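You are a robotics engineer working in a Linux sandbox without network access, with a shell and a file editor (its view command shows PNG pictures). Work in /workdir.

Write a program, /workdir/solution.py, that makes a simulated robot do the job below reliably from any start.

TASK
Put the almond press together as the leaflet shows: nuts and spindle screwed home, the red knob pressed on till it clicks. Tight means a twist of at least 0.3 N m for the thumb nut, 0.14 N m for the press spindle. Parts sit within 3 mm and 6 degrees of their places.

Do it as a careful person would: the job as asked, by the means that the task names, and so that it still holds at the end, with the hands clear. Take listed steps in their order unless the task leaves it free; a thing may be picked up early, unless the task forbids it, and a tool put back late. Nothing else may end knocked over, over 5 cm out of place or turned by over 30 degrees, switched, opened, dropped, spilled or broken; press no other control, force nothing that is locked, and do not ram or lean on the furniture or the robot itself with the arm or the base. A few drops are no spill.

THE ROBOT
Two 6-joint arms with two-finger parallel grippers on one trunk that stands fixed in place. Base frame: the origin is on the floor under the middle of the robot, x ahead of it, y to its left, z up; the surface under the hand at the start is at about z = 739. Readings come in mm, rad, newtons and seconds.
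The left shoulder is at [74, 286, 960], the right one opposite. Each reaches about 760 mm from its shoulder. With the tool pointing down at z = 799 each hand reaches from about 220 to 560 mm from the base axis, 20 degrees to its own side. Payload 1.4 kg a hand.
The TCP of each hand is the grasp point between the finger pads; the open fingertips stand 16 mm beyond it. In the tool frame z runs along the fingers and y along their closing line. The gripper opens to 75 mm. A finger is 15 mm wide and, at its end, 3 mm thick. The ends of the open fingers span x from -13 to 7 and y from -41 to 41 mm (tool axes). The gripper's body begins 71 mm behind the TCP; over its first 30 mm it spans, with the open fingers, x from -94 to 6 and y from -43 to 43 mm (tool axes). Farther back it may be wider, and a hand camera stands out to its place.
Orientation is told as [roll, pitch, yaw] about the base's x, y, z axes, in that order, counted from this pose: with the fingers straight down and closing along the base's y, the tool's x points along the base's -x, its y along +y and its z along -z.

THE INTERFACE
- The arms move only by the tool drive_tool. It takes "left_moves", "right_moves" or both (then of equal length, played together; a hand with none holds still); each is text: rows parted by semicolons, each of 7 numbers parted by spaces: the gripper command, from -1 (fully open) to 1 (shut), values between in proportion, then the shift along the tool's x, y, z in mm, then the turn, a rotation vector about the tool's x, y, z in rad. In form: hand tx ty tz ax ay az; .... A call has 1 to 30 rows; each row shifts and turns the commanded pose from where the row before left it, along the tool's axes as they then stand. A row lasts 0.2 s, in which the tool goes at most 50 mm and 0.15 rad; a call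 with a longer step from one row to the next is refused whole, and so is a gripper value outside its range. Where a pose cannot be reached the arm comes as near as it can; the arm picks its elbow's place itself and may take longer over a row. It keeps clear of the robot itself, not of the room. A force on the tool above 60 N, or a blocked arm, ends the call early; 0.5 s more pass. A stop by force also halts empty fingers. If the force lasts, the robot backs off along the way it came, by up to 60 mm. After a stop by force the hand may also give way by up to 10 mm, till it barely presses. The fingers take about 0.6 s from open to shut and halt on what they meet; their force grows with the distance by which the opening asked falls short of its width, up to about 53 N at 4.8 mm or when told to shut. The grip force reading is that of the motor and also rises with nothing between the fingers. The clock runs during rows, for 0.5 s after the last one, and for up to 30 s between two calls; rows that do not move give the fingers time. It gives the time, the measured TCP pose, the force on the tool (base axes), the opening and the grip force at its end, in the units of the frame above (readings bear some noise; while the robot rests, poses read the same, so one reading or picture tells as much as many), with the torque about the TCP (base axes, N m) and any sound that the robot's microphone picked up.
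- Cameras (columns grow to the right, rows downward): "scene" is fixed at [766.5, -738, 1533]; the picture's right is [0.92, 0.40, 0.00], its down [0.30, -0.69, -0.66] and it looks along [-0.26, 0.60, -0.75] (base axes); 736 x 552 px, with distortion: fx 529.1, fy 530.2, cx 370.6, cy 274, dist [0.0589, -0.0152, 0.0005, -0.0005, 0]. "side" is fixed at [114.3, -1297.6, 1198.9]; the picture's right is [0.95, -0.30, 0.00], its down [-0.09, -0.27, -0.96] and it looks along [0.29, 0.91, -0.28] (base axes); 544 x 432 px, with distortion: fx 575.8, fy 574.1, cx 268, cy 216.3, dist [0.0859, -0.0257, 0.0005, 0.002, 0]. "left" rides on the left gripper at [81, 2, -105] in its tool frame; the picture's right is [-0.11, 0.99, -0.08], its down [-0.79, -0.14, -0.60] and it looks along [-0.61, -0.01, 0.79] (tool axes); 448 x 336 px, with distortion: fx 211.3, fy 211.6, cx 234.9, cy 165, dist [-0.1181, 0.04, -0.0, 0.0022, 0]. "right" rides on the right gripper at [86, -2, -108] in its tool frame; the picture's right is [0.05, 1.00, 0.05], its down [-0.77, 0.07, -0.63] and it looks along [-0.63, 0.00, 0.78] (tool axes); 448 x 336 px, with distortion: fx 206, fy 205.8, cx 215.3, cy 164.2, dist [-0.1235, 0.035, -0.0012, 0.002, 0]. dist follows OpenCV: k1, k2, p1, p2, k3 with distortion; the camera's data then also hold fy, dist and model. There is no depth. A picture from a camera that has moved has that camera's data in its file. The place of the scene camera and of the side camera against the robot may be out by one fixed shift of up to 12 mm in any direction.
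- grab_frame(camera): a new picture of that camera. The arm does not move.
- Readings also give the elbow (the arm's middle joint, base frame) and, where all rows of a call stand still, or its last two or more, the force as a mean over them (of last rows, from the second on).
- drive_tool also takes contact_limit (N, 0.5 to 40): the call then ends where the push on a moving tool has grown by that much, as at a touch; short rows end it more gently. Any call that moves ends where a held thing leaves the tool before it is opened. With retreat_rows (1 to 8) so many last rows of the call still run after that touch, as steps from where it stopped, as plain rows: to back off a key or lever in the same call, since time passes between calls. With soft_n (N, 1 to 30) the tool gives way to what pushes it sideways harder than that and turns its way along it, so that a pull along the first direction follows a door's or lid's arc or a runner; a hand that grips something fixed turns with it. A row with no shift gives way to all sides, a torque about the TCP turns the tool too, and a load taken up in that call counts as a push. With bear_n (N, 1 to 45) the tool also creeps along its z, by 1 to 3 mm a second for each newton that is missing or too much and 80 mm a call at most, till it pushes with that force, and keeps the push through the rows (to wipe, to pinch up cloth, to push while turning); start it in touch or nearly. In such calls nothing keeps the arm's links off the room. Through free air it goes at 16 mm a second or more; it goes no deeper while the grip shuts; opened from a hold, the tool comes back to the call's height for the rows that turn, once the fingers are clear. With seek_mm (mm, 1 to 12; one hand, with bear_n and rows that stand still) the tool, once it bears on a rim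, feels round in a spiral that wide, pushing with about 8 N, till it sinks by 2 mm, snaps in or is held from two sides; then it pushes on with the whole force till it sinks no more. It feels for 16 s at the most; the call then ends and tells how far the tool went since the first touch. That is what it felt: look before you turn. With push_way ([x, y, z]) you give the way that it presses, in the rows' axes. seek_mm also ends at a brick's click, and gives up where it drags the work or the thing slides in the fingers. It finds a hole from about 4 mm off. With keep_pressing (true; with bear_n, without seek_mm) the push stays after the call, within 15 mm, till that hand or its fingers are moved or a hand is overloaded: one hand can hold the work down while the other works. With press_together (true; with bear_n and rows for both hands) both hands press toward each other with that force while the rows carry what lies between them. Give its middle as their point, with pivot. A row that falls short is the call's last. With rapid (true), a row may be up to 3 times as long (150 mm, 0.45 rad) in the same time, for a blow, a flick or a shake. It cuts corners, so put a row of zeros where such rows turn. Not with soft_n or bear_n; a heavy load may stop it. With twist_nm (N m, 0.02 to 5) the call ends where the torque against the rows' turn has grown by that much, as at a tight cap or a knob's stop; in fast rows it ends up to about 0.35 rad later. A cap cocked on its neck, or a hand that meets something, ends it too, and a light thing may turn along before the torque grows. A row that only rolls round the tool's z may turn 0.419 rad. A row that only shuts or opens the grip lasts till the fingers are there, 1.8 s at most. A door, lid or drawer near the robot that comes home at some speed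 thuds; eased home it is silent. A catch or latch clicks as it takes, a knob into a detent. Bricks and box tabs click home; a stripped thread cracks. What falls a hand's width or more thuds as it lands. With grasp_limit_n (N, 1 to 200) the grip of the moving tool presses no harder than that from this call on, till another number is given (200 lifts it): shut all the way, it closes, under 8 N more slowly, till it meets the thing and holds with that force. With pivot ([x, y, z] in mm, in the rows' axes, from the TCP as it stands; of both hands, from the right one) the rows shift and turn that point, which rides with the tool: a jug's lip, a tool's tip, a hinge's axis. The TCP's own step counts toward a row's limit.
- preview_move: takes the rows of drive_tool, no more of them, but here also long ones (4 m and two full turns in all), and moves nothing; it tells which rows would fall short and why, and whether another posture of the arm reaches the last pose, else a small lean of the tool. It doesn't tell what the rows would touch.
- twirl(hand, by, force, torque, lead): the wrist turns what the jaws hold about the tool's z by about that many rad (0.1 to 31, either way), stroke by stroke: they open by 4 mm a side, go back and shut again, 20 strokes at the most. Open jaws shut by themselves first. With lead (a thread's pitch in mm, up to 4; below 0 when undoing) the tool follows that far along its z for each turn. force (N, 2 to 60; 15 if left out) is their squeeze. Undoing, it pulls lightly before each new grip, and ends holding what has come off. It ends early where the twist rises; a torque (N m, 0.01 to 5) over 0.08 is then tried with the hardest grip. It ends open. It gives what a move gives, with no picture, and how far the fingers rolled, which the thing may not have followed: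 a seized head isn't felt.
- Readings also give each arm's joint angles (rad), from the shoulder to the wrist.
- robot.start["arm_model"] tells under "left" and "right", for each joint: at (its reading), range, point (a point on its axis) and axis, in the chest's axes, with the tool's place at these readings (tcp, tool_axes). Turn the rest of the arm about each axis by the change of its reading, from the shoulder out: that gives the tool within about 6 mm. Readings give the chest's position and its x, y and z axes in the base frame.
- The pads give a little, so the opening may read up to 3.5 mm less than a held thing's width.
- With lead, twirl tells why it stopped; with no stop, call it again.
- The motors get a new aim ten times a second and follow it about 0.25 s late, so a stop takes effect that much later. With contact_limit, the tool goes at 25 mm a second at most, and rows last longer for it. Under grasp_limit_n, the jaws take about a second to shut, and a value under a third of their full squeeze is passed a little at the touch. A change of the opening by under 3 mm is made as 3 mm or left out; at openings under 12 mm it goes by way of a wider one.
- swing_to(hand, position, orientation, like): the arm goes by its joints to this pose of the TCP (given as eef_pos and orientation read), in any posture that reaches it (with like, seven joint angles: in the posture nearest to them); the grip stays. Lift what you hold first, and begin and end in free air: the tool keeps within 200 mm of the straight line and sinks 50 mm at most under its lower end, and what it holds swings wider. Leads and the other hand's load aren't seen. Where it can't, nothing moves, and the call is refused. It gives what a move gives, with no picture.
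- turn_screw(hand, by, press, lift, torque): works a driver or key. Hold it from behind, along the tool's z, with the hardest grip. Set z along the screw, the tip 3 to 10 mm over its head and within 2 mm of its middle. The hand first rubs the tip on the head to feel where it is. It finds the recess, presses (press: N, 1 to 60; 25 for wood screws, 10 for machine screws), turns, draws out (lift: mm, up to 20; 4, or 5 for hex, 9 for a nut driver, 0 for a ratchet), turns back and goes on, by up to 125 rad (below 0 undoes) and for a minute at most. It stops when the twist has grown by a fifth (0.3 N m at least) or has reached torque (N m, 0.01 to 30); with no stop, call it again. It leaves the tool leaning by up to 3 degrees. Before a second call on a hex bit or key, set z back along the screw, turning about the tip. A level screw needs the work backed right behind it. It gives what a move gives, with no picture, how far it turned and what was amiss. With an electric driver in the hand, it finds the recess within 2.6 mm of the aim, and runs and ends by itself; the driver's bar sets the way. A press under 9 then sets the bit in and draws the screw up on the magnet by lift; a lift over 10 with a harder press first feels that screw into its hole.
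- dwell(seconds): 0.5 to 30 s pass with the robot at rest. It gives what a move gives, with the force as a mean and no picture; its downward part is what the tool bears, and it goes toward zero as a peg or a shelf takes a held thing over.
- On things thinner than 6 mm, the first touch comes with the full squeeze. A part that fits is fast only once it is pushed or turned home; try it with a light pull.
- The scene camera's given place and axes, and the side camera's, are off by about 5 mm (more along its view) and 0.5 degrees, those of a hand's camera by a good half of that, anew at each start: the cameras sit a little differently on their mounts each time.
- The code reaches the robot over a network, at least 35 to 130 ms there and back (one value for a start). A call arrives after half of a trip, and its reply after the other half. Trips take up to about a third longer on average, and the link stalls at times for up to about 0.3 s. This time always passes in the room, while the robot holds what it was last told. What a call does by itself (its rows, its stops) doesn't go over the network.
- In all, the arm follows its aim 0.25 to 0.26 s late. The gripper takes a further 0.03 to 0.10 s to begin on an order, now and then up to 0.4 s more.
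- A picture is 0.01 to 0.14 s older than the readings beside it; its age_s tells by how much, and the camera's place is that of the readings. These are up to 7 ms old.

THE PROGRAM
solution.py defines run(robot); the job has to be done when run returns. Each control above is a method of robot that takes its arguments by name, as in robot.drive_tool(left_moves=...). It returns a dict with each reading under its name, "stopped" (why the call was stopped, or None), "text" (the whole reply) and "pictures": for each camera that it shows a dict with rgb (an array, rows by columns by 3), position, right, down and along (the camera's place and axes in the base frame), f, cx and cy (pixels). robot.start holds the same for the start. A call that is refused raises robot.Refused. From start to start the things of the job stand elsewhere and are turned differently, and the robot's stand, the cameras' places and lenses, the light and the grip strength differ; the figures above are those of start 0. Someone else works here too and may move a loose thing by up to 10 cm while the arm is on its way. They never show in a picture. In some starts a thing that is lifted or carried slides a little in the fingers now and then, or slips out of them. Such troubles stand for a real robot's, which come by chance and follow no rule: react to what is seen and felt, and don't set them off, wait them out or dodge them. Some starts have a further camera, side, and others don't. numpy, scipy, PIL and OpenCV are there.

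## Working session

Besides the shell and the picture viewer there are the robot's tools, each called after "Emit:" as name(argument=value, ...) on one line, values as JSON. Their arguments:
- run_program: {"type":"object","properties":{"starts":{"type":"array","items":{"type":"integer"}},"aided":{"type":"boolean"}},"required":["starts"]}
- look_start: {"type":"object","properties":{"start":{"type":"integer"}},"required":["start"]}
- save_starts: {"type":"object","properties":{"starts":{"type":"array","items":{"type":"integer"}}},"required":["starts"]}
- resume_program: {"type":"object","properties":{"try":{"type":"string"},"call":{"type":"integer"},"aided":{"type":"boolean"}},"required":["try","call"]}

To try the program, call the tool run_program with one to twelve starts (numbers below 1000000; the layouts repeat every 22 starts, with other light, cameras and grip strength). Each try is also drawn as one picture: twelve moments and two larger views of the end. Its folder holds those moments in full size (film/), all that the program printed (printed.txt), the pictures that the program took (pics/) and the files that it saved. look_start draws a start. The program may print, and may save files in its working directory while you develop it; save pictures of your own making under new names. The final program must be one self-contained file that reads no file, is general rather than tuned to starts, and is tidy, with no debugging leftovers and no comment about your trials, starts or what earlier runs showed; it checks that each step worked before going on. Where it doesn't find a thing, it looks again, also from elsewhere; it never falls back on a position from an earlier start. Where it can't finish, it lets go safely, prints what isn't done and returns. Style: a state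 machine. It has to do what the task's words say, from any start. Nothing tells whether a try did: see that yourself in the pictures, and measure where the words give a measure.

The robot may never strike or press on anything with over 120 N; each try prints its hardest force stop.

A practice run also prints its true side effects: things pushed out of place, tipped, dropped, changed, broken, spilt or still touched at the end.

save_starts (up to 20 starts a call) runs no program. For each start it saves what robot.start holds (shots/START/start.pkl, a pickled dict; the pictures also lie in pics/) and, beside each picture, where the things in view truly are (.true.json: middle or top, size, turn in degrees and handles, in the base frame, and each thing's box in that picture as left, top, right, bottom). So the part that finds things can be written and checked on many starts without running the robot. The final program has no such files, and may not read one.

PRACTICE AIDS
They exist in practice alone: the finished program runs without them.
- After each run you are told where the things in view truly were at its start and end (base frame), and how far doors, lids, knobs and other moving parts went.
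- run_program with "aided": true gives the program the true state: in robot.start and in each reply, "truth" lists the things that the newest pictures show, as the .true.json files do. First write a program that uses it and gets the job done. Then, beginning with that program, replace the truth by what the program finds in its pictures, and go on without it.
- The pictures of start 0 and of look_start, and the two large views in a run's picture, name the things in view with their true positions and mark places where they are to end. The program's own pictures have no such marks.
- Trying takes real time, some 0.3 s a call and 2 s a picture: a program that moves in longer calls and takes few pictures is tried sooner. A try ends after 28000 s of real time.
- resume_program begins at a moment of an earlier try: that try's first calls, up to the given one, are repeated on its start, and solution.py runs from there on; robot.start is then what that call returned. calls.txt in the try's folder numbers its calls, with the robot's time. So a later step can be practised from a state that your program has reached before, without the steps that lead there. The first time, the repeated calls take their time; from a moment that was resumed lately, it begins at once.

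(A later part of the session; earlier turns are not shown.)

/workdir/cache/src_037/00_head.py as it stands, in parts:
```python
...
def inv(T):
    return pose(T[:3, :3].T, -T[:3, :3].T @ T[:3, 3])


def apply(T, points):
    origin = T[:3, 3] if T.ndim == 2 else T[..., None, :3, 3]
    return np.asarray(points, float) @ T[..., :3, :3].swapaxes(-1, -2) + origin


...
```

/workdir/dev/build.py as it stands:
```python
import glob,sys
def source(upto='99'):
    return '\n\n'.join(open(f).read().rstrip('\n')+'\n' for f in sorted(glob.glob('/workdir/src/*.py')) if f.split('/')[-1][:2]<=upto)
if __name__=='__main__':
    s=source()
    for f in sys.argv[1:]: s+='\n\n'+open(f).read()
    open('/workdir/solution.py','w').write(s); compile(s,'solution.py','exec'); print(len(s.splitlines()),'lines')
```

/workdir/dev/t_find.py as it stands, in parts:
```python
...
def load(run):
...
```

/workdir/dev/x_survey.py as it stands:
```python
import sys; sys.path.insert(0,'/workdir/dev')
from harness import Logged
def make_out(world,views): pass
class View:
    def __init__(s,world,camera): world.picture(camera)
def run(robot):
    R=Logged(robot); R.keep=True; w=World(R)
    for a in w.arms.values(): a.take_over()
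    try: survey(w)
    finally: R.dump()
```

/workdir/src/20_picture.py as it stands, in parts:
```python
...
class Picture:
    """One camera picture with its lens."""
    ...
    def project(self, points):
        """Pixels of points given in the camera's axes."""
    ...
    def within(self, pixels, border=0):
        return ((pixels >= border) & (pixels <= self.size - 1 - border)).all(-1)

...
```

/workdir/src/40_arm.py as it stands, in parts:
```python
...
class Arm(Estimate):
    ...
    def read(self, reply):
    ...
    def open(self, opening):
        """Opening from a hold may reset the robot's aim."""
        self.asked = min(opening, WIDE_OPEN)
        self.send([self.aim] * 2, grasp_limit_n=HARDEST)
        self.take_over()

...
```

```bash
cd /workdir && cat src/20_picture.py src/15_shapes.py
```

```text
# ---------------------------------------------------------------- pictures

# Log colours are compared as lightness, redness and yellowness; hue counts more than shade.
OPPONENT = np.array([[0.33, 0.34, 0.33], [2.0, -2.0, 0.0], [1.0, 1.0, -2.0]], np.float32)
# Roughly how each stuff differs from a plain table top, in those terms.
TONES = np.array([
    [0.0, 0.0, 0.0], [-0.15, 0.3, 0.55], [0.05, 0.2, 1.2], [0.0, -0.1, -0.25], [-0.6, -0.85, -0.1],
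    [-0.5, 1.6, 0.7], [-0.9, -0.07, -0.2], [0.0, -0.03, -0.1], [-0.3, 0.05, 0.1], [-0.7, -0.08, -0.3],
    [0.7, 0.0, 0.0]])


class Picture:
    """One camera picture with its lens."""

    def __init__(self, camera, data):
        self.camera = camera
        self.rgb = cv2.GaussianBlur(np.asarray(data["rgb"], np.float32), (0, 0), 0.6) + 12
        self.size = np.array(self.rgb.shape[1::-1])
        self.focus = np.array([data["f"], data.get("fy", data["f"])])
        self.centre = np.array([data["cx"], data["cy"]])
        self.lens = np.array(data.get("dist", np.zeros(5)), float)
        axes = np.array([data["right"], data["down"], data["along"]], float).T
        self.told = pose(Rotation.from_matrix(axes).as_matrix(), data["position"])
        self.slope_cache = {}

    def project(self, points):
        """Pixels of points given in the camera's axes."""
        x, y = np.clip(points[..., :2] / np.maximum(points[..., 2:], 1.0), -3, 3).T
        k1, k2, p1, p2, k3 = self.lens
        r2 = x * x + y * y
        radial = 1 + r2 * (k1 + r2 * (k2 + r2 * k3))
        radial = np.where((r2 < 3) & (points[..., 2].T > 1), radial, 1e3)
        u = x * radial + 2 * p1 * x * y + p2 * (r2 + 2 * x * x)
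        v = y * radial + 2 * p2 * x * y + p1 * (r2 + 2 * y * y)
        return np.array([u, v]).T * self.focus + self.centre

    def rays(self, pixels):
        flat = (np.asarray(pixels, float).reshape(-1, 1, 2) - self.centre) / self.focus
        xy = cv2.undistortPoints(flat, np.eye(3), self.lens).reshape(-1, 2)
        return unit(np.column_stack([xy, np.ones(len(xy))]))

    def within(self, pixels, border=0):
        return ((pixels >= border) & (pixels <= self.size - 1 - border)).all(-1)

    def sample(self, pixels):
        return cv2.remap(self.rgb, pixels.astype(np.float32), None, cv2.INTER_LINEAR,
                         borderMode=cv2.BORDER_REPLICATE)

    def sheen(self):
        """The same view, with lightness standing for glints and for lack of tint. Polished steel stands out in it."""
        twin, tones = copy.copy(self), np.log(self.rgb) @ OPPONENT.T
        light, tint = tones[..., 0].copy(), cv2.GaussianBlur(tones @ np.float32([0, 1.1, 2.7]), (0, 0), 0.5)
        usual = cv2.medianBlur(np.uint8(np.clip(50 + 50 * tint, 0, 255)), 81) / np.float32(50) - 1
        glints = cv2.GaussianBlur(abs(light - cv2.GaussianBlur(light, (0, 0), 1.3)), (0, 0), 1.1)
        sheen = np.clip(usual - tint, -0.1, 1.0) + 0.7 * glints / (glints + 0.03)
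        twin.rgb, twin.slope_cache = np.dstack([np.exp(sheen)] * 3), {}
        return twin

    def slopes(self, blur):
        """Per pixel, the colour step of an edge across the columns and across the rows."""
        if blur not in self.slope_cache:
            tone = cv2.GaussianBlur(np.log(self.rgb) @ OPPONENT.T, (0, 0), blur)
            gain = math.hypot(blur, 1.2) * 2.5 / 8
            self.slope_cache[blur] = np.concatenate(
                [cv2.Sobel(tone, -1, *way, scale=gain) for way in ((1, 0), (0, 1))], axis=2)
        return self.slope_cache[blur]


class Outline:
    """The edge points of a body that show from a camera pose, and the colour step due at each."""

    def __init__(self, picture, camera, body, screens, spacing=3.0):
        self.picture, eye = picture, camera[:3, 3]
        if body.solids is SHAPES["spindle"] and lean(body.T) > 1 and norm(body.middle - eye) > 250:
            self.picture, body = picture.sheen, Body(SPINDLE_CORE, body.T, body.scale)
        self.pixel = norm(body.T[:3, 3] - eye) / picture.focus[0]
        points, tangents, curve = body.edges(eye, spacing * self.pixel)
        rays, ranges = unit(points - eye), norm(points - eye)
        across = np.cross(rays, tangents)
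        facing = np.flatnonzero((norm(across) > 0.25) & (cast([body], eye, rays, 0.3)[0] > ranges - 1.0))
        keep = facing[picture.within(picture.project(apply(inv(camera), points[facing])), 3)]
        keep = keep[cast(screens, eye, rays[keep], 0.3)[0] > ranges[keep] - 1.0]
        self.shown = len(keep) / max(len(facing), 1)
        bodies = [body, *screens]
        aside = unit(across[keep]) / picture.focus[0]
        probes = unit(np.vstack([rays[keep] + k * aside for k in (-1.3, 1.3, -3.5, 3.5)]))
        depth, stuff, face = (a.reshape(4, -1) for a in cast(bodies, eye, probes))
        differs = stuff[0] != stuff[1]
        jumps = depth[:2].max(0) > depth[:2].min(0) + 12 * self.pixel
        real = differs | jumps | (face[0] != face[1])
        if body.solids[0].stuff != FINGER:
            real &= ~((stuff == FINGER) & (depth < ranges[keep])).any(0)
        keep = keep[real]
        self.points = body.local(points[keep])
        self.tangents = tangents[keep] @ body.T[:3, :3]
        self.curve = curve[keep]
        self.stuff = stuff[:2, real]
        self.border = differs[real]
        due = TONES[self.stuff[1]] - TONES[self.stuff[0]]
        self.signed = norm(due) > 0.55
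        self.due = np.where(self.signed[:, None], unit(due), [1.0, 0.0, 0.0])
        self.place(camera, body)

    def __len__(self):
        return len(self.points)

    def place(self, camera, body):
        """Projects the points anew. `flow` is how their pixels move as they shift in the room."""
        self.world = apply(body.T, self.points * body.scale)
        seen = apply(inv(camera), self.world)
        self.pixels = self.picture.project(seen)
        self.flow = np.stack([(self.picture.project(seen + 0.05 * axis) - self.pixels) / 0.05
                              for axis in camera[:3, :3]], axis=2)
        along = unit(np.einsum("nij,nj->ni", self.flow, self.tangents @ body.T[:3, :3].T))
        self.normals = along[:, ::-1] * [-1, 1]

    def motion(self, about):
        """Pixel motion (n, 2, 6) for a twist of the body about a point."""
        return np.concatenate([self.flow, np.cross((self.world - about)[:, None], self.flow)], axis=2)

    def growth(self, about):
        """Pixel motion (n, 2, 1) as the body grows from a point."""
        return self.flow @ (self.world - about)[:, :, None]

    def score(self, pixels, blur, pick):
        """For trial pixels (trials, n, 2) of the picked points: how much each lies on a fitting edge."""
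        slopes = self.picture.slopes(blur)
        u, v = np.clip(np.rint(pixels).astype(int), 0, self.picture.size - 1).transpose(2, 0, 1)
        weights = (self.normals[pick, :, None] * self.due[pick, None, :]).reshape(-1, 6).astype(np.float32)
        step = np.einsum("tnc,nc->tn", slopes[v, u], weights)
        step = np.where(self.signed[pick], step, abs(step))
        return step / (abs(step) + 0.5)

    def merit(self, moved):
        """How well the border runs along edges once its pixels are moved, give or take a pixel."""
        jolts = np.array(list(itertools.product((-1, 0, 1), repeat=2)))[:, None]
        u, v = np.clip(np.rint(self.pixels + moved + jolts).astype(int), 0, self.picture.size - 1).transpose(2, 0, 1)
        slopes = self.picture.slopes(1.0)[v, u].reshape(9, -1, 2, 3)
        across, along = (np.einsum("tnic,ni->tnc", slopes, way)
                         for way in (self.normals, self.normals[:, ::-1] * [1, -1]))
        step = np.where(self.signed, (across * self.due).sum(-1), norm(across))
        return ((step - norm(along)) / (norm(across) + norm(along) + 0.1))[:, self.border].mean(1).max()

    def match(self, reach):
        """Per point: how far along its normal the picture's edge lies, and how clear it is (0 to 1)."""
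        offsets = np.arange(-reach - 1, reach + 1.01, 0.5)
        line = self.pixels[:, None] + offsets[:, None] * self.normals[:, None]
        along = (self.normals[:, ::-1] * [1, -1])[:, None]
        colours = sum(self.picture.sample(line + k * along) for k in (-1.1, 0, 1.1)) / 3
        level = colours[:, abs(offsets) < 2.6].mean(1, keepdims=True)
        steps = 3 * ((colours[:, 2:] - colours[:, :-2]) / level) @ OPPONENT.T
        strength = np.where(self.signed[:, None], np.einsum("nkc,nc->nk", steps, self.due), norm(steps))
        before, here, after = strength[:, :-2], strength[:, 1:-1], strength[:, 2:]
        offsets = offsets[2:-2]
        merit = np.where((here >= before) & (here > after), here, 0) * np.exp(-(offsets / reach) ** 2)
        at = (np.arange(len(merit)), merit.argmax(1))
        bend = np.minimum(before[at] - 2 * here[at] + after[at], -1e-6)
        offset = offsets[at[1]] + np.clip(0.25 * (before[at] - after[at]) / bend, -0.25, 0.25)
        clear = np.where(merit[at] > 0, np.clip((here[at] - 0.08) / 0.3, 0, 1), 0)
        return offset, clear


def best_draw(outlines, motions, rng, roam=np.inf):
    """Searches errors of unit spread for those that lay the outlines best on the picture's edges.

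    motions[i] (n, 2, d) is the pixel motion of outlines[i] for each of the d errors.
    The search spreads by `roam` pixels at most.
    """
    picks = []
    for outline in outlines:
        border = np.flatnonzero(outline.border)
        picks.append(rng.permutation(border)[:int(8 + 3 * math.sqrt(len(border)))])
    stacked = np.vstack([np.vstack(motion[pick]) for motion, pick in zip(motions, picks)])
    sway, ways = np.linalg.eigh(2 * stacked.T @ stacked / len(stacked))
    sway, ways = np.sqrt(sway[sway > 1.5]), ways[:, sway > 1.5]
    if not len(sway) or not roam:
        return np.zeros(len(ways))
    motions = [np.vstack(motion[pick] @ ways).T for motion, pick in zip(motions, picks)]
    roams = np.minimum(sway, roam)
    crowd = np.prod(1 + roams / 2)
    trials = 1.2 * roams / sway * rng.standard_normal((int(np.clip(60 * crowd, 100, 4000)), len(sway)))
    for blur in (4.0, 4.0, 2.0, 2.0, 1.0, 1.0)[0 if crowd > 100 else 2 if crowd > 20 else 4:]:
        merit = sum(o.score(o.pixels[pick] + (trials @ motion).reshape(len(trials), -1, 2), blur, pick).sum(1)
                    for o, motion, pick in zip(outlines, motions, picks)) / (len(stacked) / 2)
        best = trials[np.argsort(0.002 * (trials ** 2).sum(1) - merit)[:15]]
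        jitter = rng.standard_normal((60 * min(len(sway), 5), len(sway))) * np.minimum(0.5 * blur / sway, 0.5)
        trials = np.vstack([best, np.repeat(best, len(jitter) // 15, axis=0) + jitter])
    return ways @ best[0]
# ---------------------------------------------------------------- the kit, at its nominal size

# In the base's axes x runs from rod to rod and the cup's shelf lies toward -y.
AXIS_Y, ROD_X, RING_Y = 33.6, 75.0, -60.4
SHELF_Z, BLOCK_Z, ROD_Z = 19.5, 70.5, 199.0

SHAPES = {
    "base": [box(WOOD, (-95, 95), (-95, 95), (0, SHELF_Z)), box(WOOD, (-95, 95), (-26.3, 95), (SHELF_Z, BLOCK_Z)),
             Round(BRASS, 30.5, SHELF_Z + 0.5, SHELF_Z + 2.5, 25.5, (0, RING_Y), "high"),
             *[Round(STEEL, 3.8, BLOCK_Z, ROD_Z, at=(s * ROD_X, AXIS_Y)) for s in (-1, 1)],
             *[Round(BRASS, 3.8, BLOCK_Z, 78, at=(s * x, y))
               for s in (-1, 1) for x, y in ((13.3, -18.9), (38.2, 72.2))]],
    "cup": [Round(CREAM, 23.3, 0, 33.5, 21, rims="low"), Round(CREAM, 25.5, 33.5, 35.8, 21.5, rims="high"),
            Round(CREAM, 22, 0, 3, rims="")],
    "strainer": [Round(GREEN, 27.3, 14, 24.3, 24), Round(STEEL, 24, 14, 15, rims=""), Round(STEEL, 15, 0, 14, rims="")],
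    "pan": [Round(GREEN, 48.5, 0, 22, 45.5), Round(GREEN, 46, 0, 3, rims=""),
            box(GREEN, (-8, 8), (-87.6, -46), (0.3, 11))],
    "sieve": [Round(STEEL, 38.2, 0, 3.2), Round(STEEL, 4.5, 3.2, 19.8)],
    "basket": [Round(MESH, 36.5, 0, 55, 35, rims="low"), Round(MESH, 38, 55, 57, 35, rims="high")],
    "ram": [Round(WOOD, 34.1, 0, 9.5), Round(WOOD, 11.4, 9.5, 64)],
    "cap": [Round(BLACK, 15.6, 0, 12.5)],
    "tube": [Round(STEEL, 9.5, 0, 100), hole(4.5, 100)],
    "yoke": [box(GREEN, (-93.9, 93.9), (-15.3, 15.3), (0, 12.5)), Round(BRASS, 12.6, 12.5, 19.5), hole(6, 19.5),
             hole(4.7, 12.5, (-ROD_X, 0)), hole(4.7, 12.5, (ROD_X, 0))],
    "nut": [Round(BRASS, 14, 6, 15.5), Round(BRASS, 8.5, 0, 6, rims="low"), hole(3.5, 15.5)],
    "spindle": [Round(STEEL, 5, 0, 28, rims="low"), Round(STEEL, 6, 28, 55.5, rims=""), Round(STEEL, 13.1, 55.5, 69.5),
                Round(STEEL, 4.5, 69.5, 79.5, rims="high")],
    "knob": [Round(RED, 27.3, 0, 14.5)],
    "holder": [box(WOOD, (-91, 91), (-24.1, 24.1), (0, 27.8)), hole(6, 27.8, (62.7, 0))],
    "leaflet": [Hull(CREAM, [(x, y, z) for x in (-210, 210) for y, z in ((0, 0), (163, 266), (168, 263), (5, 0))],
                     [(0, 4), (0, 1), (4, 5), (1, 5)]),
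                box(CREAM, (-190, 190), (8, 190), (0, 2), False)],
}
# The flanks of the lying spindle mirror the table, so from afar only a grey core of it shows.
SPINDLE_CORE = [Round(SHINE, 5.5, -1, 55, rims="low"), Round(SHINE, 12, 55, 70), Round(SHINE, 4.5, 70, 80, rims="high")]


def finger(s):
    tip = [(8.9, 0, 14.7), (8.9, s * 1.0, 14.7), (-6.5, 0, 14.7), (-6.5, s * 1.0, 14.7)]
    knee = [(8.9, 0, -14.6), (8.9, s * 6.4, -14.6), (-26.2, 0, -14.6), (-26.2, s * 4, -14.6)]
    root = [(8.9, s * 23.5, -56), (-44.7, 0, -42), *itertools.product((8.9, -60), (0, s * 24), (-70,))]
    return [Hull(FINGER, tip + knee, [(0, 2), (1, 5), (2, 6)]), Hull(FINGER, knee + root, [(1, 4), (2, 5)]),
            box(FINGER, (-96, -50), (0, s * 22), (-68, -54), False)]


FINGERS = {s: finger(s) for s in (-1, 1)}
PALM = [box(FINGER, (-94, 7), (-48, 48), (-100, -61), False), Round(FINGER, 30, -200, -100, at=(-44, 0)),
        box(FINGER, (-15, 65), (-8, 8), (-124, -108), False)]
HAND_CAMERA = [box(FINGER, (-13, 13), (-13, 13), (-26, -2), False)]
```

```bash
cd /workdir && cat dev/lib.py; cat > /tmp/z.py <<'E'
exec(open('/workdir/dev/lib.py').read())
import json
def proj(f,P):
    j=json.load(open(f[:-4]+'.json')); j['rgb']=cv2.imread(f)[...,::-1]; p=Picture('x',j)
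    return p,p.project(apply(inv(p.told),np.array([P],float)))[0]
ims=[]
for f in sorted(glob.glob('runs/040_start160/pics/0[0-4]*.png')):
    row=[]
    for P in ([379,-530,750],[302,-390,750]):
        p,uv=proj(f,P)
        if not p.within(uv,10): break
        im=cv2.imread(f); im=cv2.copyMakeBorder(im,40,40,40,40,cv2.BORDER_CONSTANT)
        u,v=uv.astype(int)+40
        row.append(cv2.resize(im[v-30:v+30,u-30:u+30],None,fx=3,fy=3,interpolation=cv2.INTER_NEAREST))
    if len(row)==2: ims.append(np.vstack(row)); print(f)
cv2.imwrite('v/a.png',np.hstack(ims[:9]))
E
python3 /tmp/z.py
```

```text
import os; os.environ['OPENBLAS_NUM_THREADS']='1'
import sys,time,pickle,glob; sys.path.insert(0,'/workdir/dev')
import geo; from mont import mont
for f in sorted(glob.glob('/workdir/src/*.py')): exec(compile(open(f).read(),f,'exec'))
exec(open('/workdir/dev/aids.py').read())
class _Upk(pickle.Unpickler):
    def persistent_load(s,n): return None if n=='ROBOT' else globals()[n]
def cks(t,tol=.6):
    import glob
    return sorted([p for p in glob.glob('/workdir/ck/*.pkl') if abs(float(p.split('/')[-1].split('_')[0])-t)<tol],key=lambda p:abs(float(p.split('/')[-1].split('_')[0])-t))
def ck(run,call):
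    """job at the checkpoint of a run's call"""
    t=float([l for l in open('/workdir/runs/%s/calls.txt'%run) if l.split()[0]==str(call)][0].split()[1])
    return _Upk(open(cks(t)[0],'rb')).load()
World.whim=0.0; Arm.adrift=False
runs/040_start160/pics/000_right.png
runs/040_start160/pics/000_scene.png
runs/040_start160/pics/000_side.png
runs/040_start160/pics/008_scene.png
runs/040_start160/pics/009_side.png
runs/040_start160/pics/022_left.png
runs/040_start160/pics/027_right.png
runs/040_start160/pics/030_right.png
runs/040_start160/pics/040_scene.png
runs/040_start160/pics/044_scene.png
runs/040_start160/pics/045_side.png
```

View /workdir/v/a.png

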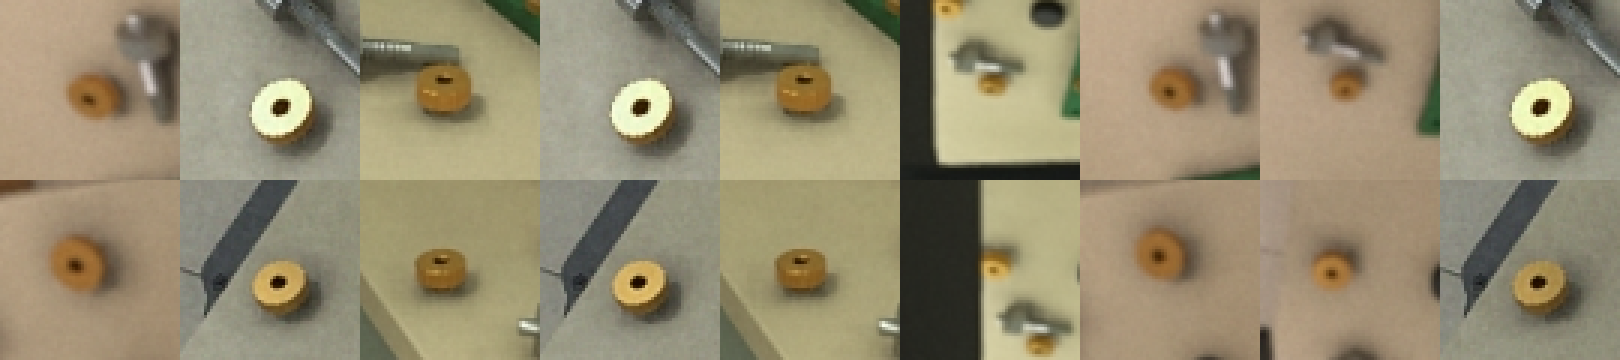

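```bash
cd /workdir && df -h . | tail -1; du -sh runs cache ck; cat dev/harness.py; cat dev/both.sh; python3 dev/build.py dev/x_survey.py
```

```text
/dev/vda        252G   15G   67G  18% /
6.5G	runs
5.7G	cache
639M	ck
"""Development wrapper: logs calls, counts them, prints unusual reply lines."""
import pickle,time,re
USUAL=re.compile(r'^(t:|left_|right_|chest |left joints allow|right joints allow)')
class Logged:
    def __init__(s,robot,n=0):
        s.r=robot; s.start=robot.start; s.Refused=robot.Refused; s.n=n; s.log=[('start',{},robot.start)]; s.truth=robot.start.get('truth'); s.keep=False; s.last=robot.start
    def __getstate__(s): return {'n':s.n}
    def __setstate__(s,d): s.__dict__.update(d)
    def __getattr__(s,name):
        if name.startswith('__') or name=='r': raise AttributeError(name)
        f=getattr(s.r,name)
        def g(**kw):
            s.n+=1
            try: r=f(**kw)
            except s.Refused as e: print('  REFUSED',s.n,name,e,flush=True); raise
            if name!='grab_frame':
                s.last=r
                odd=[l for l in r['text'].splitlines() if l.strip() and not USUAL.match(l)]
                if odd: print('  [%d %s]'%(s.n,name),' | '.join(odd)[:400],flush=True)
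            if r.get('truth'): s.truth=r['truth']
            s.log.append((name,kw,r if s.keep else {k:v for k,v in r.items() if k!='pictures'}))
            return r
        return g
    def dump(s): pickle.dump(s.log,open('log.pkl','wb'))
#!/bin/bash
("$@" 116 124 118 119 114 91 94 95 96 104 107 0 1 2 3 4 5 6 7 8 > /tmp/a.txt 2>&1 &  "$@" 125 127 122 110 112 115 117 126 9 10 11 12 13 14 15 16 17 18 19 > /tmp/b.txt 2>&1; wait); cat /tmp/a.txt /tmp/b.txt
2713 lines
```

Emit:
run_program(starts=[160,330,331,332,333,334,335,336,337,338,339,340], aided=true)

```text
start 160: the program ran to its end; ended at 60 s after 34 calls; force stops 0; side effects: none; picture: runs/041_start160/film.png
truly, at the start (base frame, mm): press base middle [478.0, -173.0, 841.0], turned 127.0 degrees; catch cup middle [481.0, 237.0, 758.0], turned -57.0 degrees; cup strainer middle [565.0, 2.0, 752.0], turned 59.0 degrees; drip pan middle [332.0, 109.0, 751.0], turned 13.0 degrees; sieve plate middle [325.0, 290.0, 749.0], turned -169.0 degrees; pulp basket middle [482.0, 110.0, 768.0], turned -165.0 degrees; press ram middle [620.0, 137.0, 772.0], turned -65.0 degrees; thrust cap middle [392.0, -374.0, 746.0], turned -10.0 degrees; press yoke middle [464.0, -473.0, 749.0], turned 101.0 degrees; spacer tube middle [586.0, -366.0, 795.0], turned 20.0 degrees; spacer tube middle [588.0, -430.0, 795.0], turned 163.0 degrees; press spindle middle [363.0, -484.0, 750.0], turned -67.0 degrees; press knob middle [660.0, -296.0, 747.0], turned -90.0 degrees; thumb nut middle [379.0, -530.0, 747.0], turned 102.0 degrees; thumb nut middle [302.0, -390.0, 747.0], turned -47.0 degrees; spindle holder middle [588.0, -430.0, 754.0], turned -89.0 degrees
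truly, at the end (base frame, mm): press base middle [478.0, -173.0, 841.0], turned 127.0 degrees; catch cup middle [481.0, 237.0, 758.0], turned -57.0 degrees; cup strainer middle [565.0, 2.0, 752.0], turned 59.0 degrees; drip pan middle [332.0, 109.0, 751.0], turned 13.0 degrees; sieve plate middle [325.0, 290.0, 749.0], turned -169.0 degrees; pulp basket middle [482.0, 110.0, 768.0], turned -165.0 degrees; press ram middle [620.0, 137.0, 772.0], turned -65.0 degrees; thrust cap middle [392.0, -374.0, 746.0], turned -10.0 degrees; press yoke middle [464.0, -473.0, 749.0], turned 101.0 degrees; spacer tube middle [586.0, -366.0, 795.0], turned 20.0 degrees; spacer tube middle [588.0, -430.0, 795.0], turned 163.0 degrees; press spindle middle [363.0, -484.0, 750.0], turned -67.0 degrees; press knob middle [660.0, -296.0, 747.0], turned -90.0 degrees; thumb nut middle [379.0, -530.0, 747.0], turned 102.0 degrees; thumb nut middle [302.0, -390.0, 747.0], turned -47.0 degrees

start 330: the program ran to its end; ended at 63 s after 34 calls; force stops 0; side effects: none; picture: runs/041_start330/film.png
truly, at the start (base frame, mm): press base middle [476.0, -94.0, 839.0], turned -166.0 degrees; catch cup middle [309.0, -40.0, 757.0], turned 131.0 degrees; cup strainer middle [254.0, 220.0, 752.0], turned -147.0 degrees; drip pan middle [413.0, 134.0, 751.0], turned -70.0 degrees; sieve plate middle [290.0, 366.0, 749.0], turned 52.0 degrees; pulp basket middle [429.0, 373.0, 768.0], turned -8.0 degrees; press ram middle [589.0, 248.0, 772.0], turned -91.0 degrees; thrust cap middle [690.0, -434.0, 746.0], turned -46.0 degrees; press yoke middle [465.0, -355.0, 749.0], turned -73.0 degrees; spacer tube middle [585.0, -302.0, 794.0], turned -168.0 degrees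; spacer tube middle [590.0, -365.0, 794.0], turned -8.0 degrees; press spindle middle [643.0, -158.0, 750.0], turned -49.0 degrees; press knob middle [372.0, -398.0, 747.0], turned 142.0 degrees; thumb nut middle [377.0, -314.0, 747.0], turned 87.0 degrees; thumb nut middle [576.0, -518.0, 747.0], turned 36.0 degrees; spindle holder middle [590.0, -365.0, 753.0], turned -85.0 degrees
truly, at the end (base frame, mm): press base middle [476.0, -94.0, 839.0], turned -166.0 degrees; catch cup middle [309.0, -40.0, 757.0], turned 131.0 degrees; cup strainer middle [254.0, 220.0, 752.0], turned -147.0 degrees; drip pan middle [413.0, 134.0, 751.0], turned -70.0 degrees; sieve plate middle [290.0, 366.0, 749.0], turned 52.0 degrees; pulp basket middle [429.0, 373.0, 768.0], turned -8.0 degrees; press ram middle [589.0, 248.0, 772.0], turned -91.0 degrees; thrust cap middle [690.0, -434.0, 746.0], turned -46.0 degrees; press yoke middle [465.0, -355.0, 749.0], turned -73.0 degrees; spacer tube middle [585.0, -302.0, 794.0], turned -168.0 degrees; spacer tube middle [590.0, -365.0, 794.0], turned -8.0 degrees; press spindle middle [643.0, -158.0, 750.0], turned -49.0 degrees; press knob middle [372.0, -398.0, 747.0], turned 142.0 degrees; thumb nut middle [377.0, -314.0, 747.0], turned 87.0 degrees; thumb nut middle [576.0, -518.0, 747.0], turned 36.0 degrees; spindle holder middle [590.0, -365.0, 753.0], turned -85.0 degrees

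start 331: the program ran to its end; ended at 61 s after 34 calls; force stops 0; side effects: none; picture: runs/041_start331/film.png
truly, at the start (base frame, mm): press base middle [517.0, -262.0, 846.0], turned 79.0 degrees; catch cup middle [276.0, -217.0, 764.0], turned -13.0 degrees; cup strainer middle [500.0, 150.0, 758.0], turned -10.0 degrees; drip pan middle [450.0, -29.0, 757.0], turned -118.0 degrees; sieve plate middle [582.0, 246.0, 755.0], turned 28.0 degrees; pulp basket middle [659.0, -68.0, 774.0], turned 49.0 degrees; press ram middle [572.0, 74.0, 778.0], turned -34.0 degrees; thrust cap middle [382.0, -457.0, 752.0], turned 163.0 degrees; press yoke middle [225.0, -721.0, 755.0], turned -170.0 degrees; spacer tube middle [577.0, -457.0, 801.0], turned 170.0 degrees; spacer tube middle [571.0, -520.0, 801.0], turned -178.0 degrees; press spindle middle [363.0, -620.0, 756.0], turned 0.0 degrees; press knob middle [314.0, -98.0, 753.0], turned -28.0 degrees; thumb nut middle [248.0, -322.0, 753.0], turned -81.0 degrees; thumb nut middle [413.0, -633.0, 753.0], turned 179.0 degrees; spindle holder middle [571.0, -520.0, 760.0], turned -96.0 degrees
truly, at the end (base frame, mm): press base middle [517.0, -262.0, 846.0], turned 79.0 degrees; catch cup middle [276.0, -217.0, 764.0], turned -13.0 degrees; cup strainer middle [500.0, 150.0, 758.0], turned -10.0 degrees; drip pan middle [450.0, -29.0, 757.0], turned -118.0 degrees; sieve plate middle [582.0, 246.0, 755.0], turned 28.0 degrees; pulp basket middle [659.0, -68.0, 774.0], turned 49.0 degrees; press ram middle [572.0, 74.0, 778.0], turned -34.0 degrees; thrust cap middle [382.0, -457.0, 752.0], turned 163.0 degrees; press yoke middle [225.0, -721.0, 755.0], turned -170.0 degrees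; spacer tube middle [577.0, -457.0, 801.0], turned 170.0 degrees; spacer tube middle [571.0, -520.0, 801.0], turned -178.0 degrees; press spindle middle [363.0, -620.0, 756.0], turned 0.0 degrees; press knob middle [314.0, -98.0, 753.0], turned -28.0 degrees; thumb nut middle [248.0, -322.0, 753.0], turned -81.0 degrees; thumb nut middle [413.0, -633.0, 753.0], turned 179.0 degrees

start 332: the program ran to its end; ended at 62 s after 34 calls; force stops 0; side effects: none; picture: runs/041_start332/film.png
truly, at the start (base frame, mm): press base middle [475.0, -108.0, 839.0], turned 172.0 degrees; catch cup middle [389.0, 57.0, 761.0], turned 80.0 degrees; cup strainer middle [420.0, -354.0, 755.0], turned 169.0 degrees; drip pan middle [568.0, 121.0, 754.0], turned -88.0 degrees; sieve plate middle [530.0, -548.0, 753.0], turned -9.0 degrees; pulp basket middle [519.0, 394.0, 771.0], turned -90.0 degrees; press ram middle [434.0, 264.0, 774.0], turned -9.0 degrees; thrust cap middle [404.0, -435.0, 749.0], turned -39.0 degrees; press yoke middle [505.0, -384.0, 753.0], turned -89.0 degrees; spacer tube middle [567.0, -352.0, 796.0], turned -137.0 degrees; spacer tube middle [572.0, -412.0, 796.0], turned -29.0 degrees; press spindle middle [658.0, -294.0, 753.0], turned 155.0 degrees; press knob middle [343.0, -477.0, 750.0], turned 59.0 degrees; thumb nut middle [308.0, 344.0, 751.0], turned -178.0 degrees; thumb nut middle [363.0, 133.0, 751.0], turned -94.0 degrees; spindle holder middle [572.0, -412.0, 757.0], turned -85.0 degrees
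truly, at the end (base frame, mm): press base middle [475.0, -108.0, 839.0], turned 172.0 degrees; catch cup middle [389.0, 57.0, 761.0], turned 80.0 degrees; cup strainer middle [420.0, -354.0, 755.0], turned 169.0 degrees; drip pan middle [568.0, 121.0, 754.0], turned -88.0 degrees; sieve plate middle [530.0, -548.0, 753.0], turned -9.0 degrees; pulp basket middle [519.0, 394.0, 771.0], turned -90.0 degrees; press ram middle [434.0, 264.0, 774.0], turned -9.0 degrees; thrust cap middle [404.0, -435.0, 749.0], turned -39.0 degrees; press yoke middle [505.0, -384.0, 753.0], turned -89.0 degrees; spacer tube middle [567.0, -352.0, 796.0], turned -137.0 degrees; spacer tube middle [572.0, -412.0, 796.0], turned -29.0 degrees; press spindle middle [658.0, -294.0, 753.0], turned 155.0 degrees; press knob middle [343.0, -477.0, 750.0], turned 59.0 degrees; thumb nut middle [308.0, 344.0, 751.0], turned -178.0 degrees; thumb nut middle [363.0, 133.0, 751.0], turned -94.0 degrees; spindle holder middle [572.0, -412.0, 757.0], turned -85.0 degrees

start 333: the program ran to its end; ended at 63 s after 34 calls; force stops 0; side effects: none; picture: runs/041_start333/film.png
truly, at the start (base frame, mm): press base middle [553.0, -74.0, 845.0], turned -110.0 degrees; catch cup middle [381.0, -170.0, 766.0], turned -98.0 degrees; cup strainer middle [326.0, -82.0, 760.0], turned -78.0 degrees; drip pan middle [467.0, 135.0, 759.0], turned 99.0 degrees; sieve plate middle [411.0, -385.0, 758.0], turned 162.0 degrees; pulp basket middle [618.0, 157.0, 776.0], turned 115.0 degrees; press ram middle [502.0, 266.0, 780.0], turned -46.0 degrees; thrust cap middle [308.0, -347.0, 755.0], turned -19.0 degrees; press yoke middle [676.0, -282.0, 758.0], turned -97.0 degrees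; spacer tube middle [530.0, -224.0, 802.0], turned -154.0 degrees; spacer tube middle [516.0, -283.0, 802.0], turned 45.0 degrees; press spindle middle [294.0, -298.0, 759.0], turned 129.0 degrees; press knob middle [443.0, 442.0, 756.0], turned 80.0 degrees; thumb nut middle [383.0, -9.0, 756.0], turned 142.0 degrees; thumb nut middle [289.0, -199.0, 756.0], turned -12.0 degrees; spindle holder middle [516.0, -283.0, 762.0], turned -103.0 degrees
truly, at the end (base frame, mm): press base middle [553.0, -74.0, 845.0], turned -110.0 degrees; catch cup middle [381.0, -170.0, 766.0], turned -98.0 degrees; cup strainer middle [326.0, -82.0, 760.0], turned -78.0 degrees; drip pan middle [467.0, 135.0, 759.0], turned 99.0 degrees; sieve plate middle [411.0, -385.0, 758.0], turned 162.0 degrees; pulp basket middle [618.0, 157.0, 776.0], turned 115.0 degrees; press ram middle [502.0, 266.0, 780.0], turned -46.0 degrees; thrust cap middle [308.0, -347.0, 755.0], turned -19.0 degrees; press yoke middle [676.0, -282.0, 758.0], turned -97.0 degrees; spacer tube middle [530.0, -224.0, 802.0], turned -154.0 degrees; spacer tube middle [516.0, -283.0, 802.0], turned 45.0 degrees; press spindle middle [294.0, -298.0, 759.0], turned 129.0 degrees; press knob middle [443.0, 442.0, 756.0], turned 80.0 degrees; thumb nut middle [383.0, -9.0, 756.0], turned 142.0 degrees; thumb nut middle [289.0, -199.0, 756.0], turned -12.0 degrees; spindle holder middle [516.0, -283.0, 762.0], turned -103.0 degrees

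start 334: the program ran to its end; ended at 61 s after 34 calls; force stops 0; side effects: none; picture: runs/041_start334/film.png
truly, at the start (base frame, mm): press base middle [508.0, 49.0, 836.0], turned -89.0 degrees; catch cup middle [565.0, 258.0, 756.0], turned 115.0 degrees; cup strainer middle [285.0, 363.0, 750.0], turned -156.0 degrees; drip pan middle [522.0, 390.0, 749.0], turned -87.0 degrees; sieve plate middle [332.0, 118.0, 747.0], turned 99.0 degrees; pulp basket middle [417.0, 273.0, 766.0], turned -117.0 degrees; press ram middle [433.0, 511.0, 770.0], turned 76.0 degrees; thrust cap middle [440.0, -295.0, 744.0], turned 170.0 degrees; press yoke middle [351.0, -349.0, 747.0], turned 155.0 degrees; spacer tube middle [445.0, -136.0, 792.0], turned 146.0 degrees; spacer tube middle [478.0, -188.0, 792.0], turned 117.0 degrees; press spindle middle [684.0, -138.0, 748.0], turned -73.0 degrees; press knob middle [262.0, -38.0, 745.0], turned -22.0 degrees; thumb nut middle [346.0, -242.0, 745.0], turned 110.0 degrees; thumb nut middle [396.0, -95.0, 745.0], turned -117.0 degrees; spindle holder middle [478.0, -188.0, 752.0], turned -58.0 degrees
truly, at the end (base frame, mm): press base middle [508.0, 49.0, 836.0], turned -89.0 degrees; catch cup middle [565.0, 258.0, 756.0], turned 115.0 degrees; cup strainer middle [285.0, 363.0, 750.0], turned -156.0 degrees; drip pan middle [522.0, 390.0, 749.0], turned -87.0 degrees; sieve plate middle [332.0, 118.0, 747.0], turned 99.0 degrees; pulp basket middle [417.0, 273.0, 766.0], turned -117.0 degrees; press ram middle [433.0, 511.0, 770.0], turned 76.0 degrees; thrust cap middle [440.0, -295.0, 744.0], turned 170.0 degrees; press yoke middle [351.0, -349.0, 747.0], turned 155.0 degrees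; spacer tube middle [445.0, -136.0, 792.0], turned 146.0 degrees; spacer tube middle [478.0, -188.0, 792.0], turned 117.0 degrees; press spindle middle [684.0, -138.0, 748.0], turned -73.0 degrees; press knob middle [262.0, -38.0, 745.0], turned -22.0 degrees; thumb nut middle [346.0, -242.0, 745.0], turned 110.0 degrees; thumb nut middle [396.0, -95.0, 745.0], turned -117.0 degrees; spindle holder middle [478.0, -188.0, 752.0], turned -58.0 degrees

start 335: the program ran to its end; ended at 60 s after 34 calls; force stops 0; side effects: none; picture: runs/041_start335/film.png
truly, at the start (base frame, mm): press base middle [502.0, -216.0, 833.0], turned 64.0 degrees; catch cup middle [441.0, 117.0, 753.0], turned 74.0 degrees; cup strainer middle [387.0, -603.0, 747.0], turned -143.0 degrees; drip pan middle [607.0, -15.0, 746.0], turned 62.0 degrees; sieve plate middle [703.0, -413.0, 745.0], turned -81.0 degrees; pulp basket middle [635.0, 140.0, 763.0], turned -16.0 degrees; press ram middle [543.0, 138.0, 767.0], turned 159.0 degrees; thrust cap middle [451.0, -591.0, 742.0], turned 0.0 degrees; press yoke middle [322.0, -302.0, 745.0], turned -94.0 degrees; spacer tube middle [443.0, -391.0, 789.0], turned 45.0 degrees; spacer tube middle [437.0, -452.0, 789.0], turned 133.0 degrees; press spindle middle [215.0, -466.0, 746.0], turned 157.0 degrees; press knob middle [492.0, 363.0, 743.0], turned 162.0 degrees; thumb nut middle [177.0, -568.0, 743.0], turned -132.0 degrees; thumb nut middle [376.0, -44.0, 743.0], turned -35.0 degrees; spindle holder middle [437.0, -452.0, 749.0], turned -95.0 degrees
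truly, at the end (base frame, mm): press base middle [502.0, -216.0, 833.0], turned 64.0 degrees; catch cup middle [441.0, 117.0, 753.0], turned 74.0 degrees; cup strainer middle [387.0, -603.0, 747.0], turned -143.0 degrees; drip pan middle [607.0, -15.0, 746.0], turned 62.0 degrees; sieve plate middle [703.0, -413.0, 745.0], turned -81.0 degrees; pulp basket middle [635.0, 140.0, 763.0], turned -16.0 degrees; press ram middle [543.0, 138.0, 767.0], turned 159.0 degrees; thrust cap middle [451.0, -591.0, 742.0], turned 0.0 degrees; press yoke middle [322.0, -302.0, 745.0], turned -94.0 degrees; spacer tube middle [443.0, -391.0, 789.0], turned 45.0 degrees; spacer tube middle [437.0, -452.0, 789.0], turned 133.0 degrees; press spindle middle [215.0, -466.0, 746.0], turned 157.0 degrees; press knob middle [492.0, 363.0, 743.0], turned 162.0 degrees; thumb nut middle [177.0, -568.0, 743.0], turned -132.0 degrees; thumb nut middle [376.0, -44.0, 743.0], turned -35.0 degrees; spindle holder middle [437.0, -452.0, 749.0], turned -95.0 degrees

start 336: the program ran to its end; ended at 61 s after 34 calls; force stops 0; side effects: none; picture: runs/041_start336/film.png
truly, at the start (base frame, mm): press base middle [478.0, -173.0, 841.0], turned 127.0 degrees; catch cup middle [481.0, 237.0, 758.0], turned -57.0 degrees; cup strainer middle [565.0, 2.0, 752.0], turned 59.0 degrees; drip pan middle [332.0, 109.0, 751.0], turned 13.0 degrees; sieve plate middle [325.0, 290.0, 749.0], turned -169.0 degrees; pulp basket middle [482.0, 110.0, 768.0], turned -165.0 degrees; press ram middle [620.0, 137.0, 772.0], turned -65.0 degrees; thrust cap middle [392.0, -374.0, 746.0], turned -10.0 degrees; press yoke middle [464.0, -473.0, 749.0], turned 101.0 degrees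; spacer tube middle [586.0, -366.0, 795.0], turned 20.0 degrees; spacer tube middle [588.0, -430.0, 795.0], turned 163.0 degrees; press spindle middle [361.0, -484.0, 750.0], turned -67.0 degrees; press knob middle [660.0, -296.0, 747.0], turned -90.0 degrees; thumb nut middle [379.0, -530.0, 747.0], turned 102.0 degrees; thumb nut middle [302.0, -390.0, 747.0], turned -47.0 degrees; spindle holder middle [588.0, -430.0, 754.0], turned -89.0 degrees
truly, at the end (base frame, mm): press base middle [478.0, -173.0, 841.0], turned 127.0 degrees; catch cup middle [481.0, 237.0, 758.0], turned -57.0 degrees; cup strainer middle [565.0, 2.0, 752.0], turned 59.0 degrees; drip pan middle [332.0, 109.0, 751.0], turned 13.0 degrees; sieve plate middle [325.0, 290.0, 749.0], turned -169.0 degrees; pulp basket middle [482.0, 110.0, 768.0], turned -165.0 degrees; press ram middle [620.0, 137.0, 772.0], turned -65.0 degrees; thrust cap middle [392.0, -374.0, 746.0], turned -10.0 degrees; press yoke middle [464.0, -473.0, 749.0], turned 101.0 degrees; spacer tube middle [586.0, -366.0, 795.0], turned 20.0 degrees; spacer tube middle [588.0, -430.0, 795.0], turned 163.0 degrees; press spindle middle [361.0, -484.0, 750.0], turned -67.0 degrees; press knob middle [660.0, -296.0, 747.0], turned -90.0 degrees; thumb nut middle [379.0, -530.0, 747.0], turned 102.0 degrees; thumb nut middle [302.0, -390.0, 747.0], turned -47.0 degrees; spindle holder middle [588.0, -430.0, 754.0], turned -89.0 degrees

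start 337: the program ran to its end; ended at 64 s after 34 calls; force stops 0; side effects: none; picture: runs/041_start337/film.png
truly, at the start (base frame, mm): press base middle [422.0, -145.0, 843.0], turned -152.0 degrees; catch cup middle [316.0, 21.0, 758.0], turned 145.0 degrees; cup strainer middle [301.0, 95.0, 752.0], turned 62.0 degrees; drip pan middle [461.0, 81.0, 751.0], turned -180.0 degrees; sieve plate middle [235.0, 239.0, 750.0], turned -132.0 degrees; pulp basket middle [585.0, 23.0, 769.0], turned -44.0 degrees; press ram middle [426.0, 276.0, 773.0], turned -153.0 degrees; thrust cap middle [412.0, -545.0, 746.0], turned 127.0 degrees; press yoke middle [392.0, -416.0, 750.0], turned -154.0 degrees; spacer tube middle [596.0, -303.0, 797.0], turned -83.0 degrees; spacer tube middle [585.0, -367.0, 797.0], turned 131.0 degrees; press spindle middle [703.0, -242.0, 751.0], turned 173.0 degrees; press knob middle [763.0, -310.0, 747.0], turned 25.0 degrees; thumb nut middle [265.0, -177.0, 748.0], turned -162.0 degrees; thumb nut middle [303.0, -346.0, 748.0], turned -73.0 degrees; spindle holder middle [585.0, -367.0, 754.0], turned -100.0 degrees
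truly, at the end (base frame, mm): press base middle [422.0, -145.0, 843.0], turned -152.0 degrees; catch cup middle [316.0, 21.0, 758.0], turned 145.0 degrees; cup strainer middle [301.0, 95.0, 752.0], turned 62.0 degrees; drip pan middle [461.0, 81.0, 751.0], turned -180.0 degrees; sieve plate middle [235.0, 239.0, 750.0], turned -132.0 degrees; pulp basket middle [585.0, 23.0, 769.0], turned -44.0 degrees; press ram middle [426.0, 276.0, 773.0], turned -153.0 degrees; thrust cap middle [412.0, -545.0, 746.0], turned 127.0 degrees; press yoke middle [392.0, -416.0, 750.0], turned -154.0 degrees; spacer tube middle [596.0, -303.0, 797.0], turned -83.0 degrees; spacer tube middle [585.0, -367.0, 797.0], turned 131.0 degrees; press spindle middle [703.0, -242.0, 751.0], turned 173.0 degrees; press knob middle [763.0, -310.0, 747.0], turned 25.0 degrees; thumb nut middle [265.0, -177.0, 748.0], turned -162.0 degrees; thumb nut middle [303.0, -346.0, 748.0], turned -73.0 degrees; spindle holder middle [585.0, -367.0, 754.0], turned -100.0 degrees

start 338: the program ran to its end; ended at 62 s after 34 calls; force stops 0; side effects: none; picture: runs/041_start338/film.png
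truly, at the start (base frame, mm): press base middle [620.0, 189.0, 833.0], turned 90.0 degrees; catch cup middle [477.0, 330.0, 751.0], turned 51.0 degrees; cup strainer middle [176.0, 527.0, 745.0], turned -36.0 degrees; drip pan middle [388.0, 189.0, 744.0], turned -51.0 degrees; sieve plate middle [372.0, -44.0, 742.0], turned -152.0 degrees; pulp basket middle [407.0, 592.0, 761.0], turned 108.0 degrees; press ram middle [428.0, 451.0, 765.0], turned -6.0 degrees; thrust cap middle [376.0, -175.0, 739.0], turned -179.0 degrees; press yoke middle [503.0, -146.0, 742.0], turned 124.0 degrees; spacer tube middle [579.0, 3.0, 788.0], turned 140.0 degrees; spacer tube middle [593.0, -58.0, 788.0], turned 139.0 degrees; press spindle middle [485.0, 32.0, 743.0], turned 16.0 degrees; press knob middle [415.0, -246.0, 740.0], turned -4.0 degrees; thumb nut middle [411.0, 21.0, 741.0], turned -141.0 degrees; thumb nut middle [277.0, 531.0, 741.0], turned -37.0 degrees; almond press leaflet middle [622.0, 543.0, 873.0], turned -78.0 degrees
truly, at the end (base frame, mm): press base middle [620.0, 189.0, 833.0], turned 90.0 degrees; catch cup middle [477.0, 330.0, 751.0], turned 51.0 degrees; cup strainer middle [176.0, 527.0, 745.0], turned -36.0 degrees; drip pan middle [388.0, 189.0, 744.0], turned -51.0 degrees; sieve plate middle [372.0, -44.0, 742.0], turned -152.0 degrees; pulp basket middle [407.0, 592.0, 761.0], turned 108.0 degrees; press ram middle [428.0, 451.0, 765.0], turned -6.0 degrees; thrust cap middle [376.0, -175.0, 739.0], turned -179.0 degrees; press yoke middle [503.0, -146.0, 742.0], turned 124.0 degrees; spacer tube middle [579.0, 3.0, 788.0], turned 140.0 degrees; spacer tube middle [593.0, -58.0, 788.0], turned 139.0 degrees; press spindle middle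 [485.0, 32.0, 743.0], turned 16.0 degrees; press knob middle [415.0, -246.0, 740.0], turned -4.0 degrees; thumb nut middle [411.0, 21.0, 741.0], turned -141.0 degrees; thumb nut middle [277.0, 531.0, 741.0], turned -37.0 degrees

start 339: the program ran to its end; ended at 62 s after 34 calls; force stops 0; side effects: none; picture: runs/041_start339/film.png
truly, at the start (base frame, mm): press base middle [457.0, 120.0, 835.0], turned -24.0 degrees; catch cup middle [671.0, 268.0, 755.0], turned -177.0 degrees; cup strainer middle [578.0, 31.0, 750.0], turned 22.0 degrees; drip pan middle [568.0, 340.0, 749.0], turned 84.0 degrees; sieve plate middle [427.0, 485.0, 747.0], turned -22.0 degrees; pulp basket middle [321.0, 185.0, 765.0], turned 167.0 degrees; press ram middle [418.0, 598.0, 769.0], turned -12.0 degrees; thrust cap middle [274.0, 51.0, 744.0], turned 140.0 degrees; press yoke middle [364.0, -396.0, 747.0], turned -139.0 degrees; spacer tube middle [523.0, -74.0, 791.0], turned -64.0 degrees; spacer tube middle [482.0, -120.0, 791.0], turned 162.0 degrees; press spindle middle [485.0, -268.0, 748.0], turned 23.0 degrees; press knob middle [573.0, -228.0, 745.0], turned 10.0 degrees; thumb nut middle [333.0, -223.0, 745.0], turned 153.0 degrees; thumb nut middle [689.0, 406.0, 745.0], turned -98.0 degrees; spindle holder middle [482.0, -120.0, 751.0], turned -132.0 degrees
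truly, at the end (base frame, mm): press base middle [457.0, 120.0, 835.0], turned -24.0 degrees; catch cup middle [671.0, 268.0, 755.0], turned -177.0 degrees; cup strainer middle [578.0, 31.0, 750.0], turned 22.0 degrees; drip pan middle [568.0, 340.0, 749.0], turned 84.0 degrees; sieve plate middle [427.0, 485.0, 747.0], turned -22.0 degrees; pulp basket middle [321.0, 185.0, 765.0], turned 167.0 degrees; press ram middle [418.0, 598.0, 769.0], turned -12.0 degrees; thrust cap middle [274.0, 51.0, 744.0], turned 140.0 degrees; press yoke middle [364.0, -396.0, 747.0], turned -139.0 degrees; spacer tube middle [523.0, -74.0, 791.0], turned -64.0 degrees; spacer tube middle [482.0, -120.0, 791.0], turned 162.0 degrees; press spindle middle [485.0, -268.0, 748.0], turned 23.0 degrees; press knob middle [573.0, -228.0, 745.0], turned 10.0 degrees; thumb nut middle [333.0, -223.0, 745.0], turned 153.0 degrees; thumb nut middle [689.0, 406.0, 745.0], turned -98.0 degrees; spindle holder middle [482.0, -120.0, 751.0], turned -132.0 degrees

start 340: the program ran to its end; ended at 62 s after 34 calls; force stops 0; side effects: none; picture: runs/041_start340/film.png
truly, at the start (base frame, mm): press base middle [500.0, 118.0, 846.0], turned -100.0 degrees; catch cup middle [325.0, 264.0, 764.0], turned 45.0 degrees; cup strainer middle [375.0, -239.0, 758.0], turned 44.0 degrees; drip pan middle [455.0, 328.0, 757.0], turned 174.0 degrees; sieve plate middle [316.0, 605.0, 756.0], turned 13.0 degrees; pulp basket middle [479.0, 557.0, 775.0], turned -84.0 degrees; press ram middle [600.0, 364.0, 779.0], turned -97.0 degrees; thrust cap middle [330.0, -283.0, 753.0], turned -172.0 degrees; press yoke middle [486.0, -29.0, 756.0], turned 174.0 degrees; spacer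 tube middle [516.0, -143.0, 801.0], turned 49.0 degrees; spacer tube middle [494.0, -202.0, 801.0], turned 106.0 degrees; press spindle middle [595.0, -225.0, 757.0], turned -164.0 degrees; press knob middle [632.0, -300.0, 754.0], turned -3.0 degrees; thumb nut middle [284.0, 382.0, 754.0], turned 166.0 degrees; thumb nut middle [328.0, -111.0, 754.0], turned -40.0 degrees; spindle holder middle [494.0, -202.0, 760.0], turned -110.0 degrees
truly, at the end (base frame, mm): press base middle [500.0, 118.0, 846.0], turned -100.0 degrees; catch cup middle [325.0, 264.0, 764.0], turned 45.0 degrees; cup strainer middle [375.0, -239.0, 758.0], turned 44.0 degrees; drip pan middle [455.0, 328.0, 757.0], turned 174.0 degrees; sieve plate middle [316.0, 605.0, 756.0], turned 13.0 degrees; pulp basket middle [479.0, 557.0, 775.0], turned -84.0 degrees; press ram middle [600.0, 364.0, 779.0], turned -97.0 degrees; thrust cap middle [330.0, -283.0, 753.0], turned -172.0 degrees; press yoke middle [486.0, -29.0, 756.0], turned 174.0 degrees; spacer tube middle [516.0, -143.0, 801.0], turned 49.0 degrees; spacer tube middle [494.0, -202.0, 801.0], turned 106.0 degrees; press spindle middle [595.0, -225.0, 757.0], turned -164.0 degrees; press knob middle [632.0, -300.0, 754.0], turned -3.0 degrees; thumb nut middle [284.0, 382.0, 754.0], turned 166.0 degrees; thumb nut middle [328.0, -111.0, 754.0], turned -40.0 degrees; spindle holder middle [494.0, -202.0, 760.0], turned -110.0 degrees
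```

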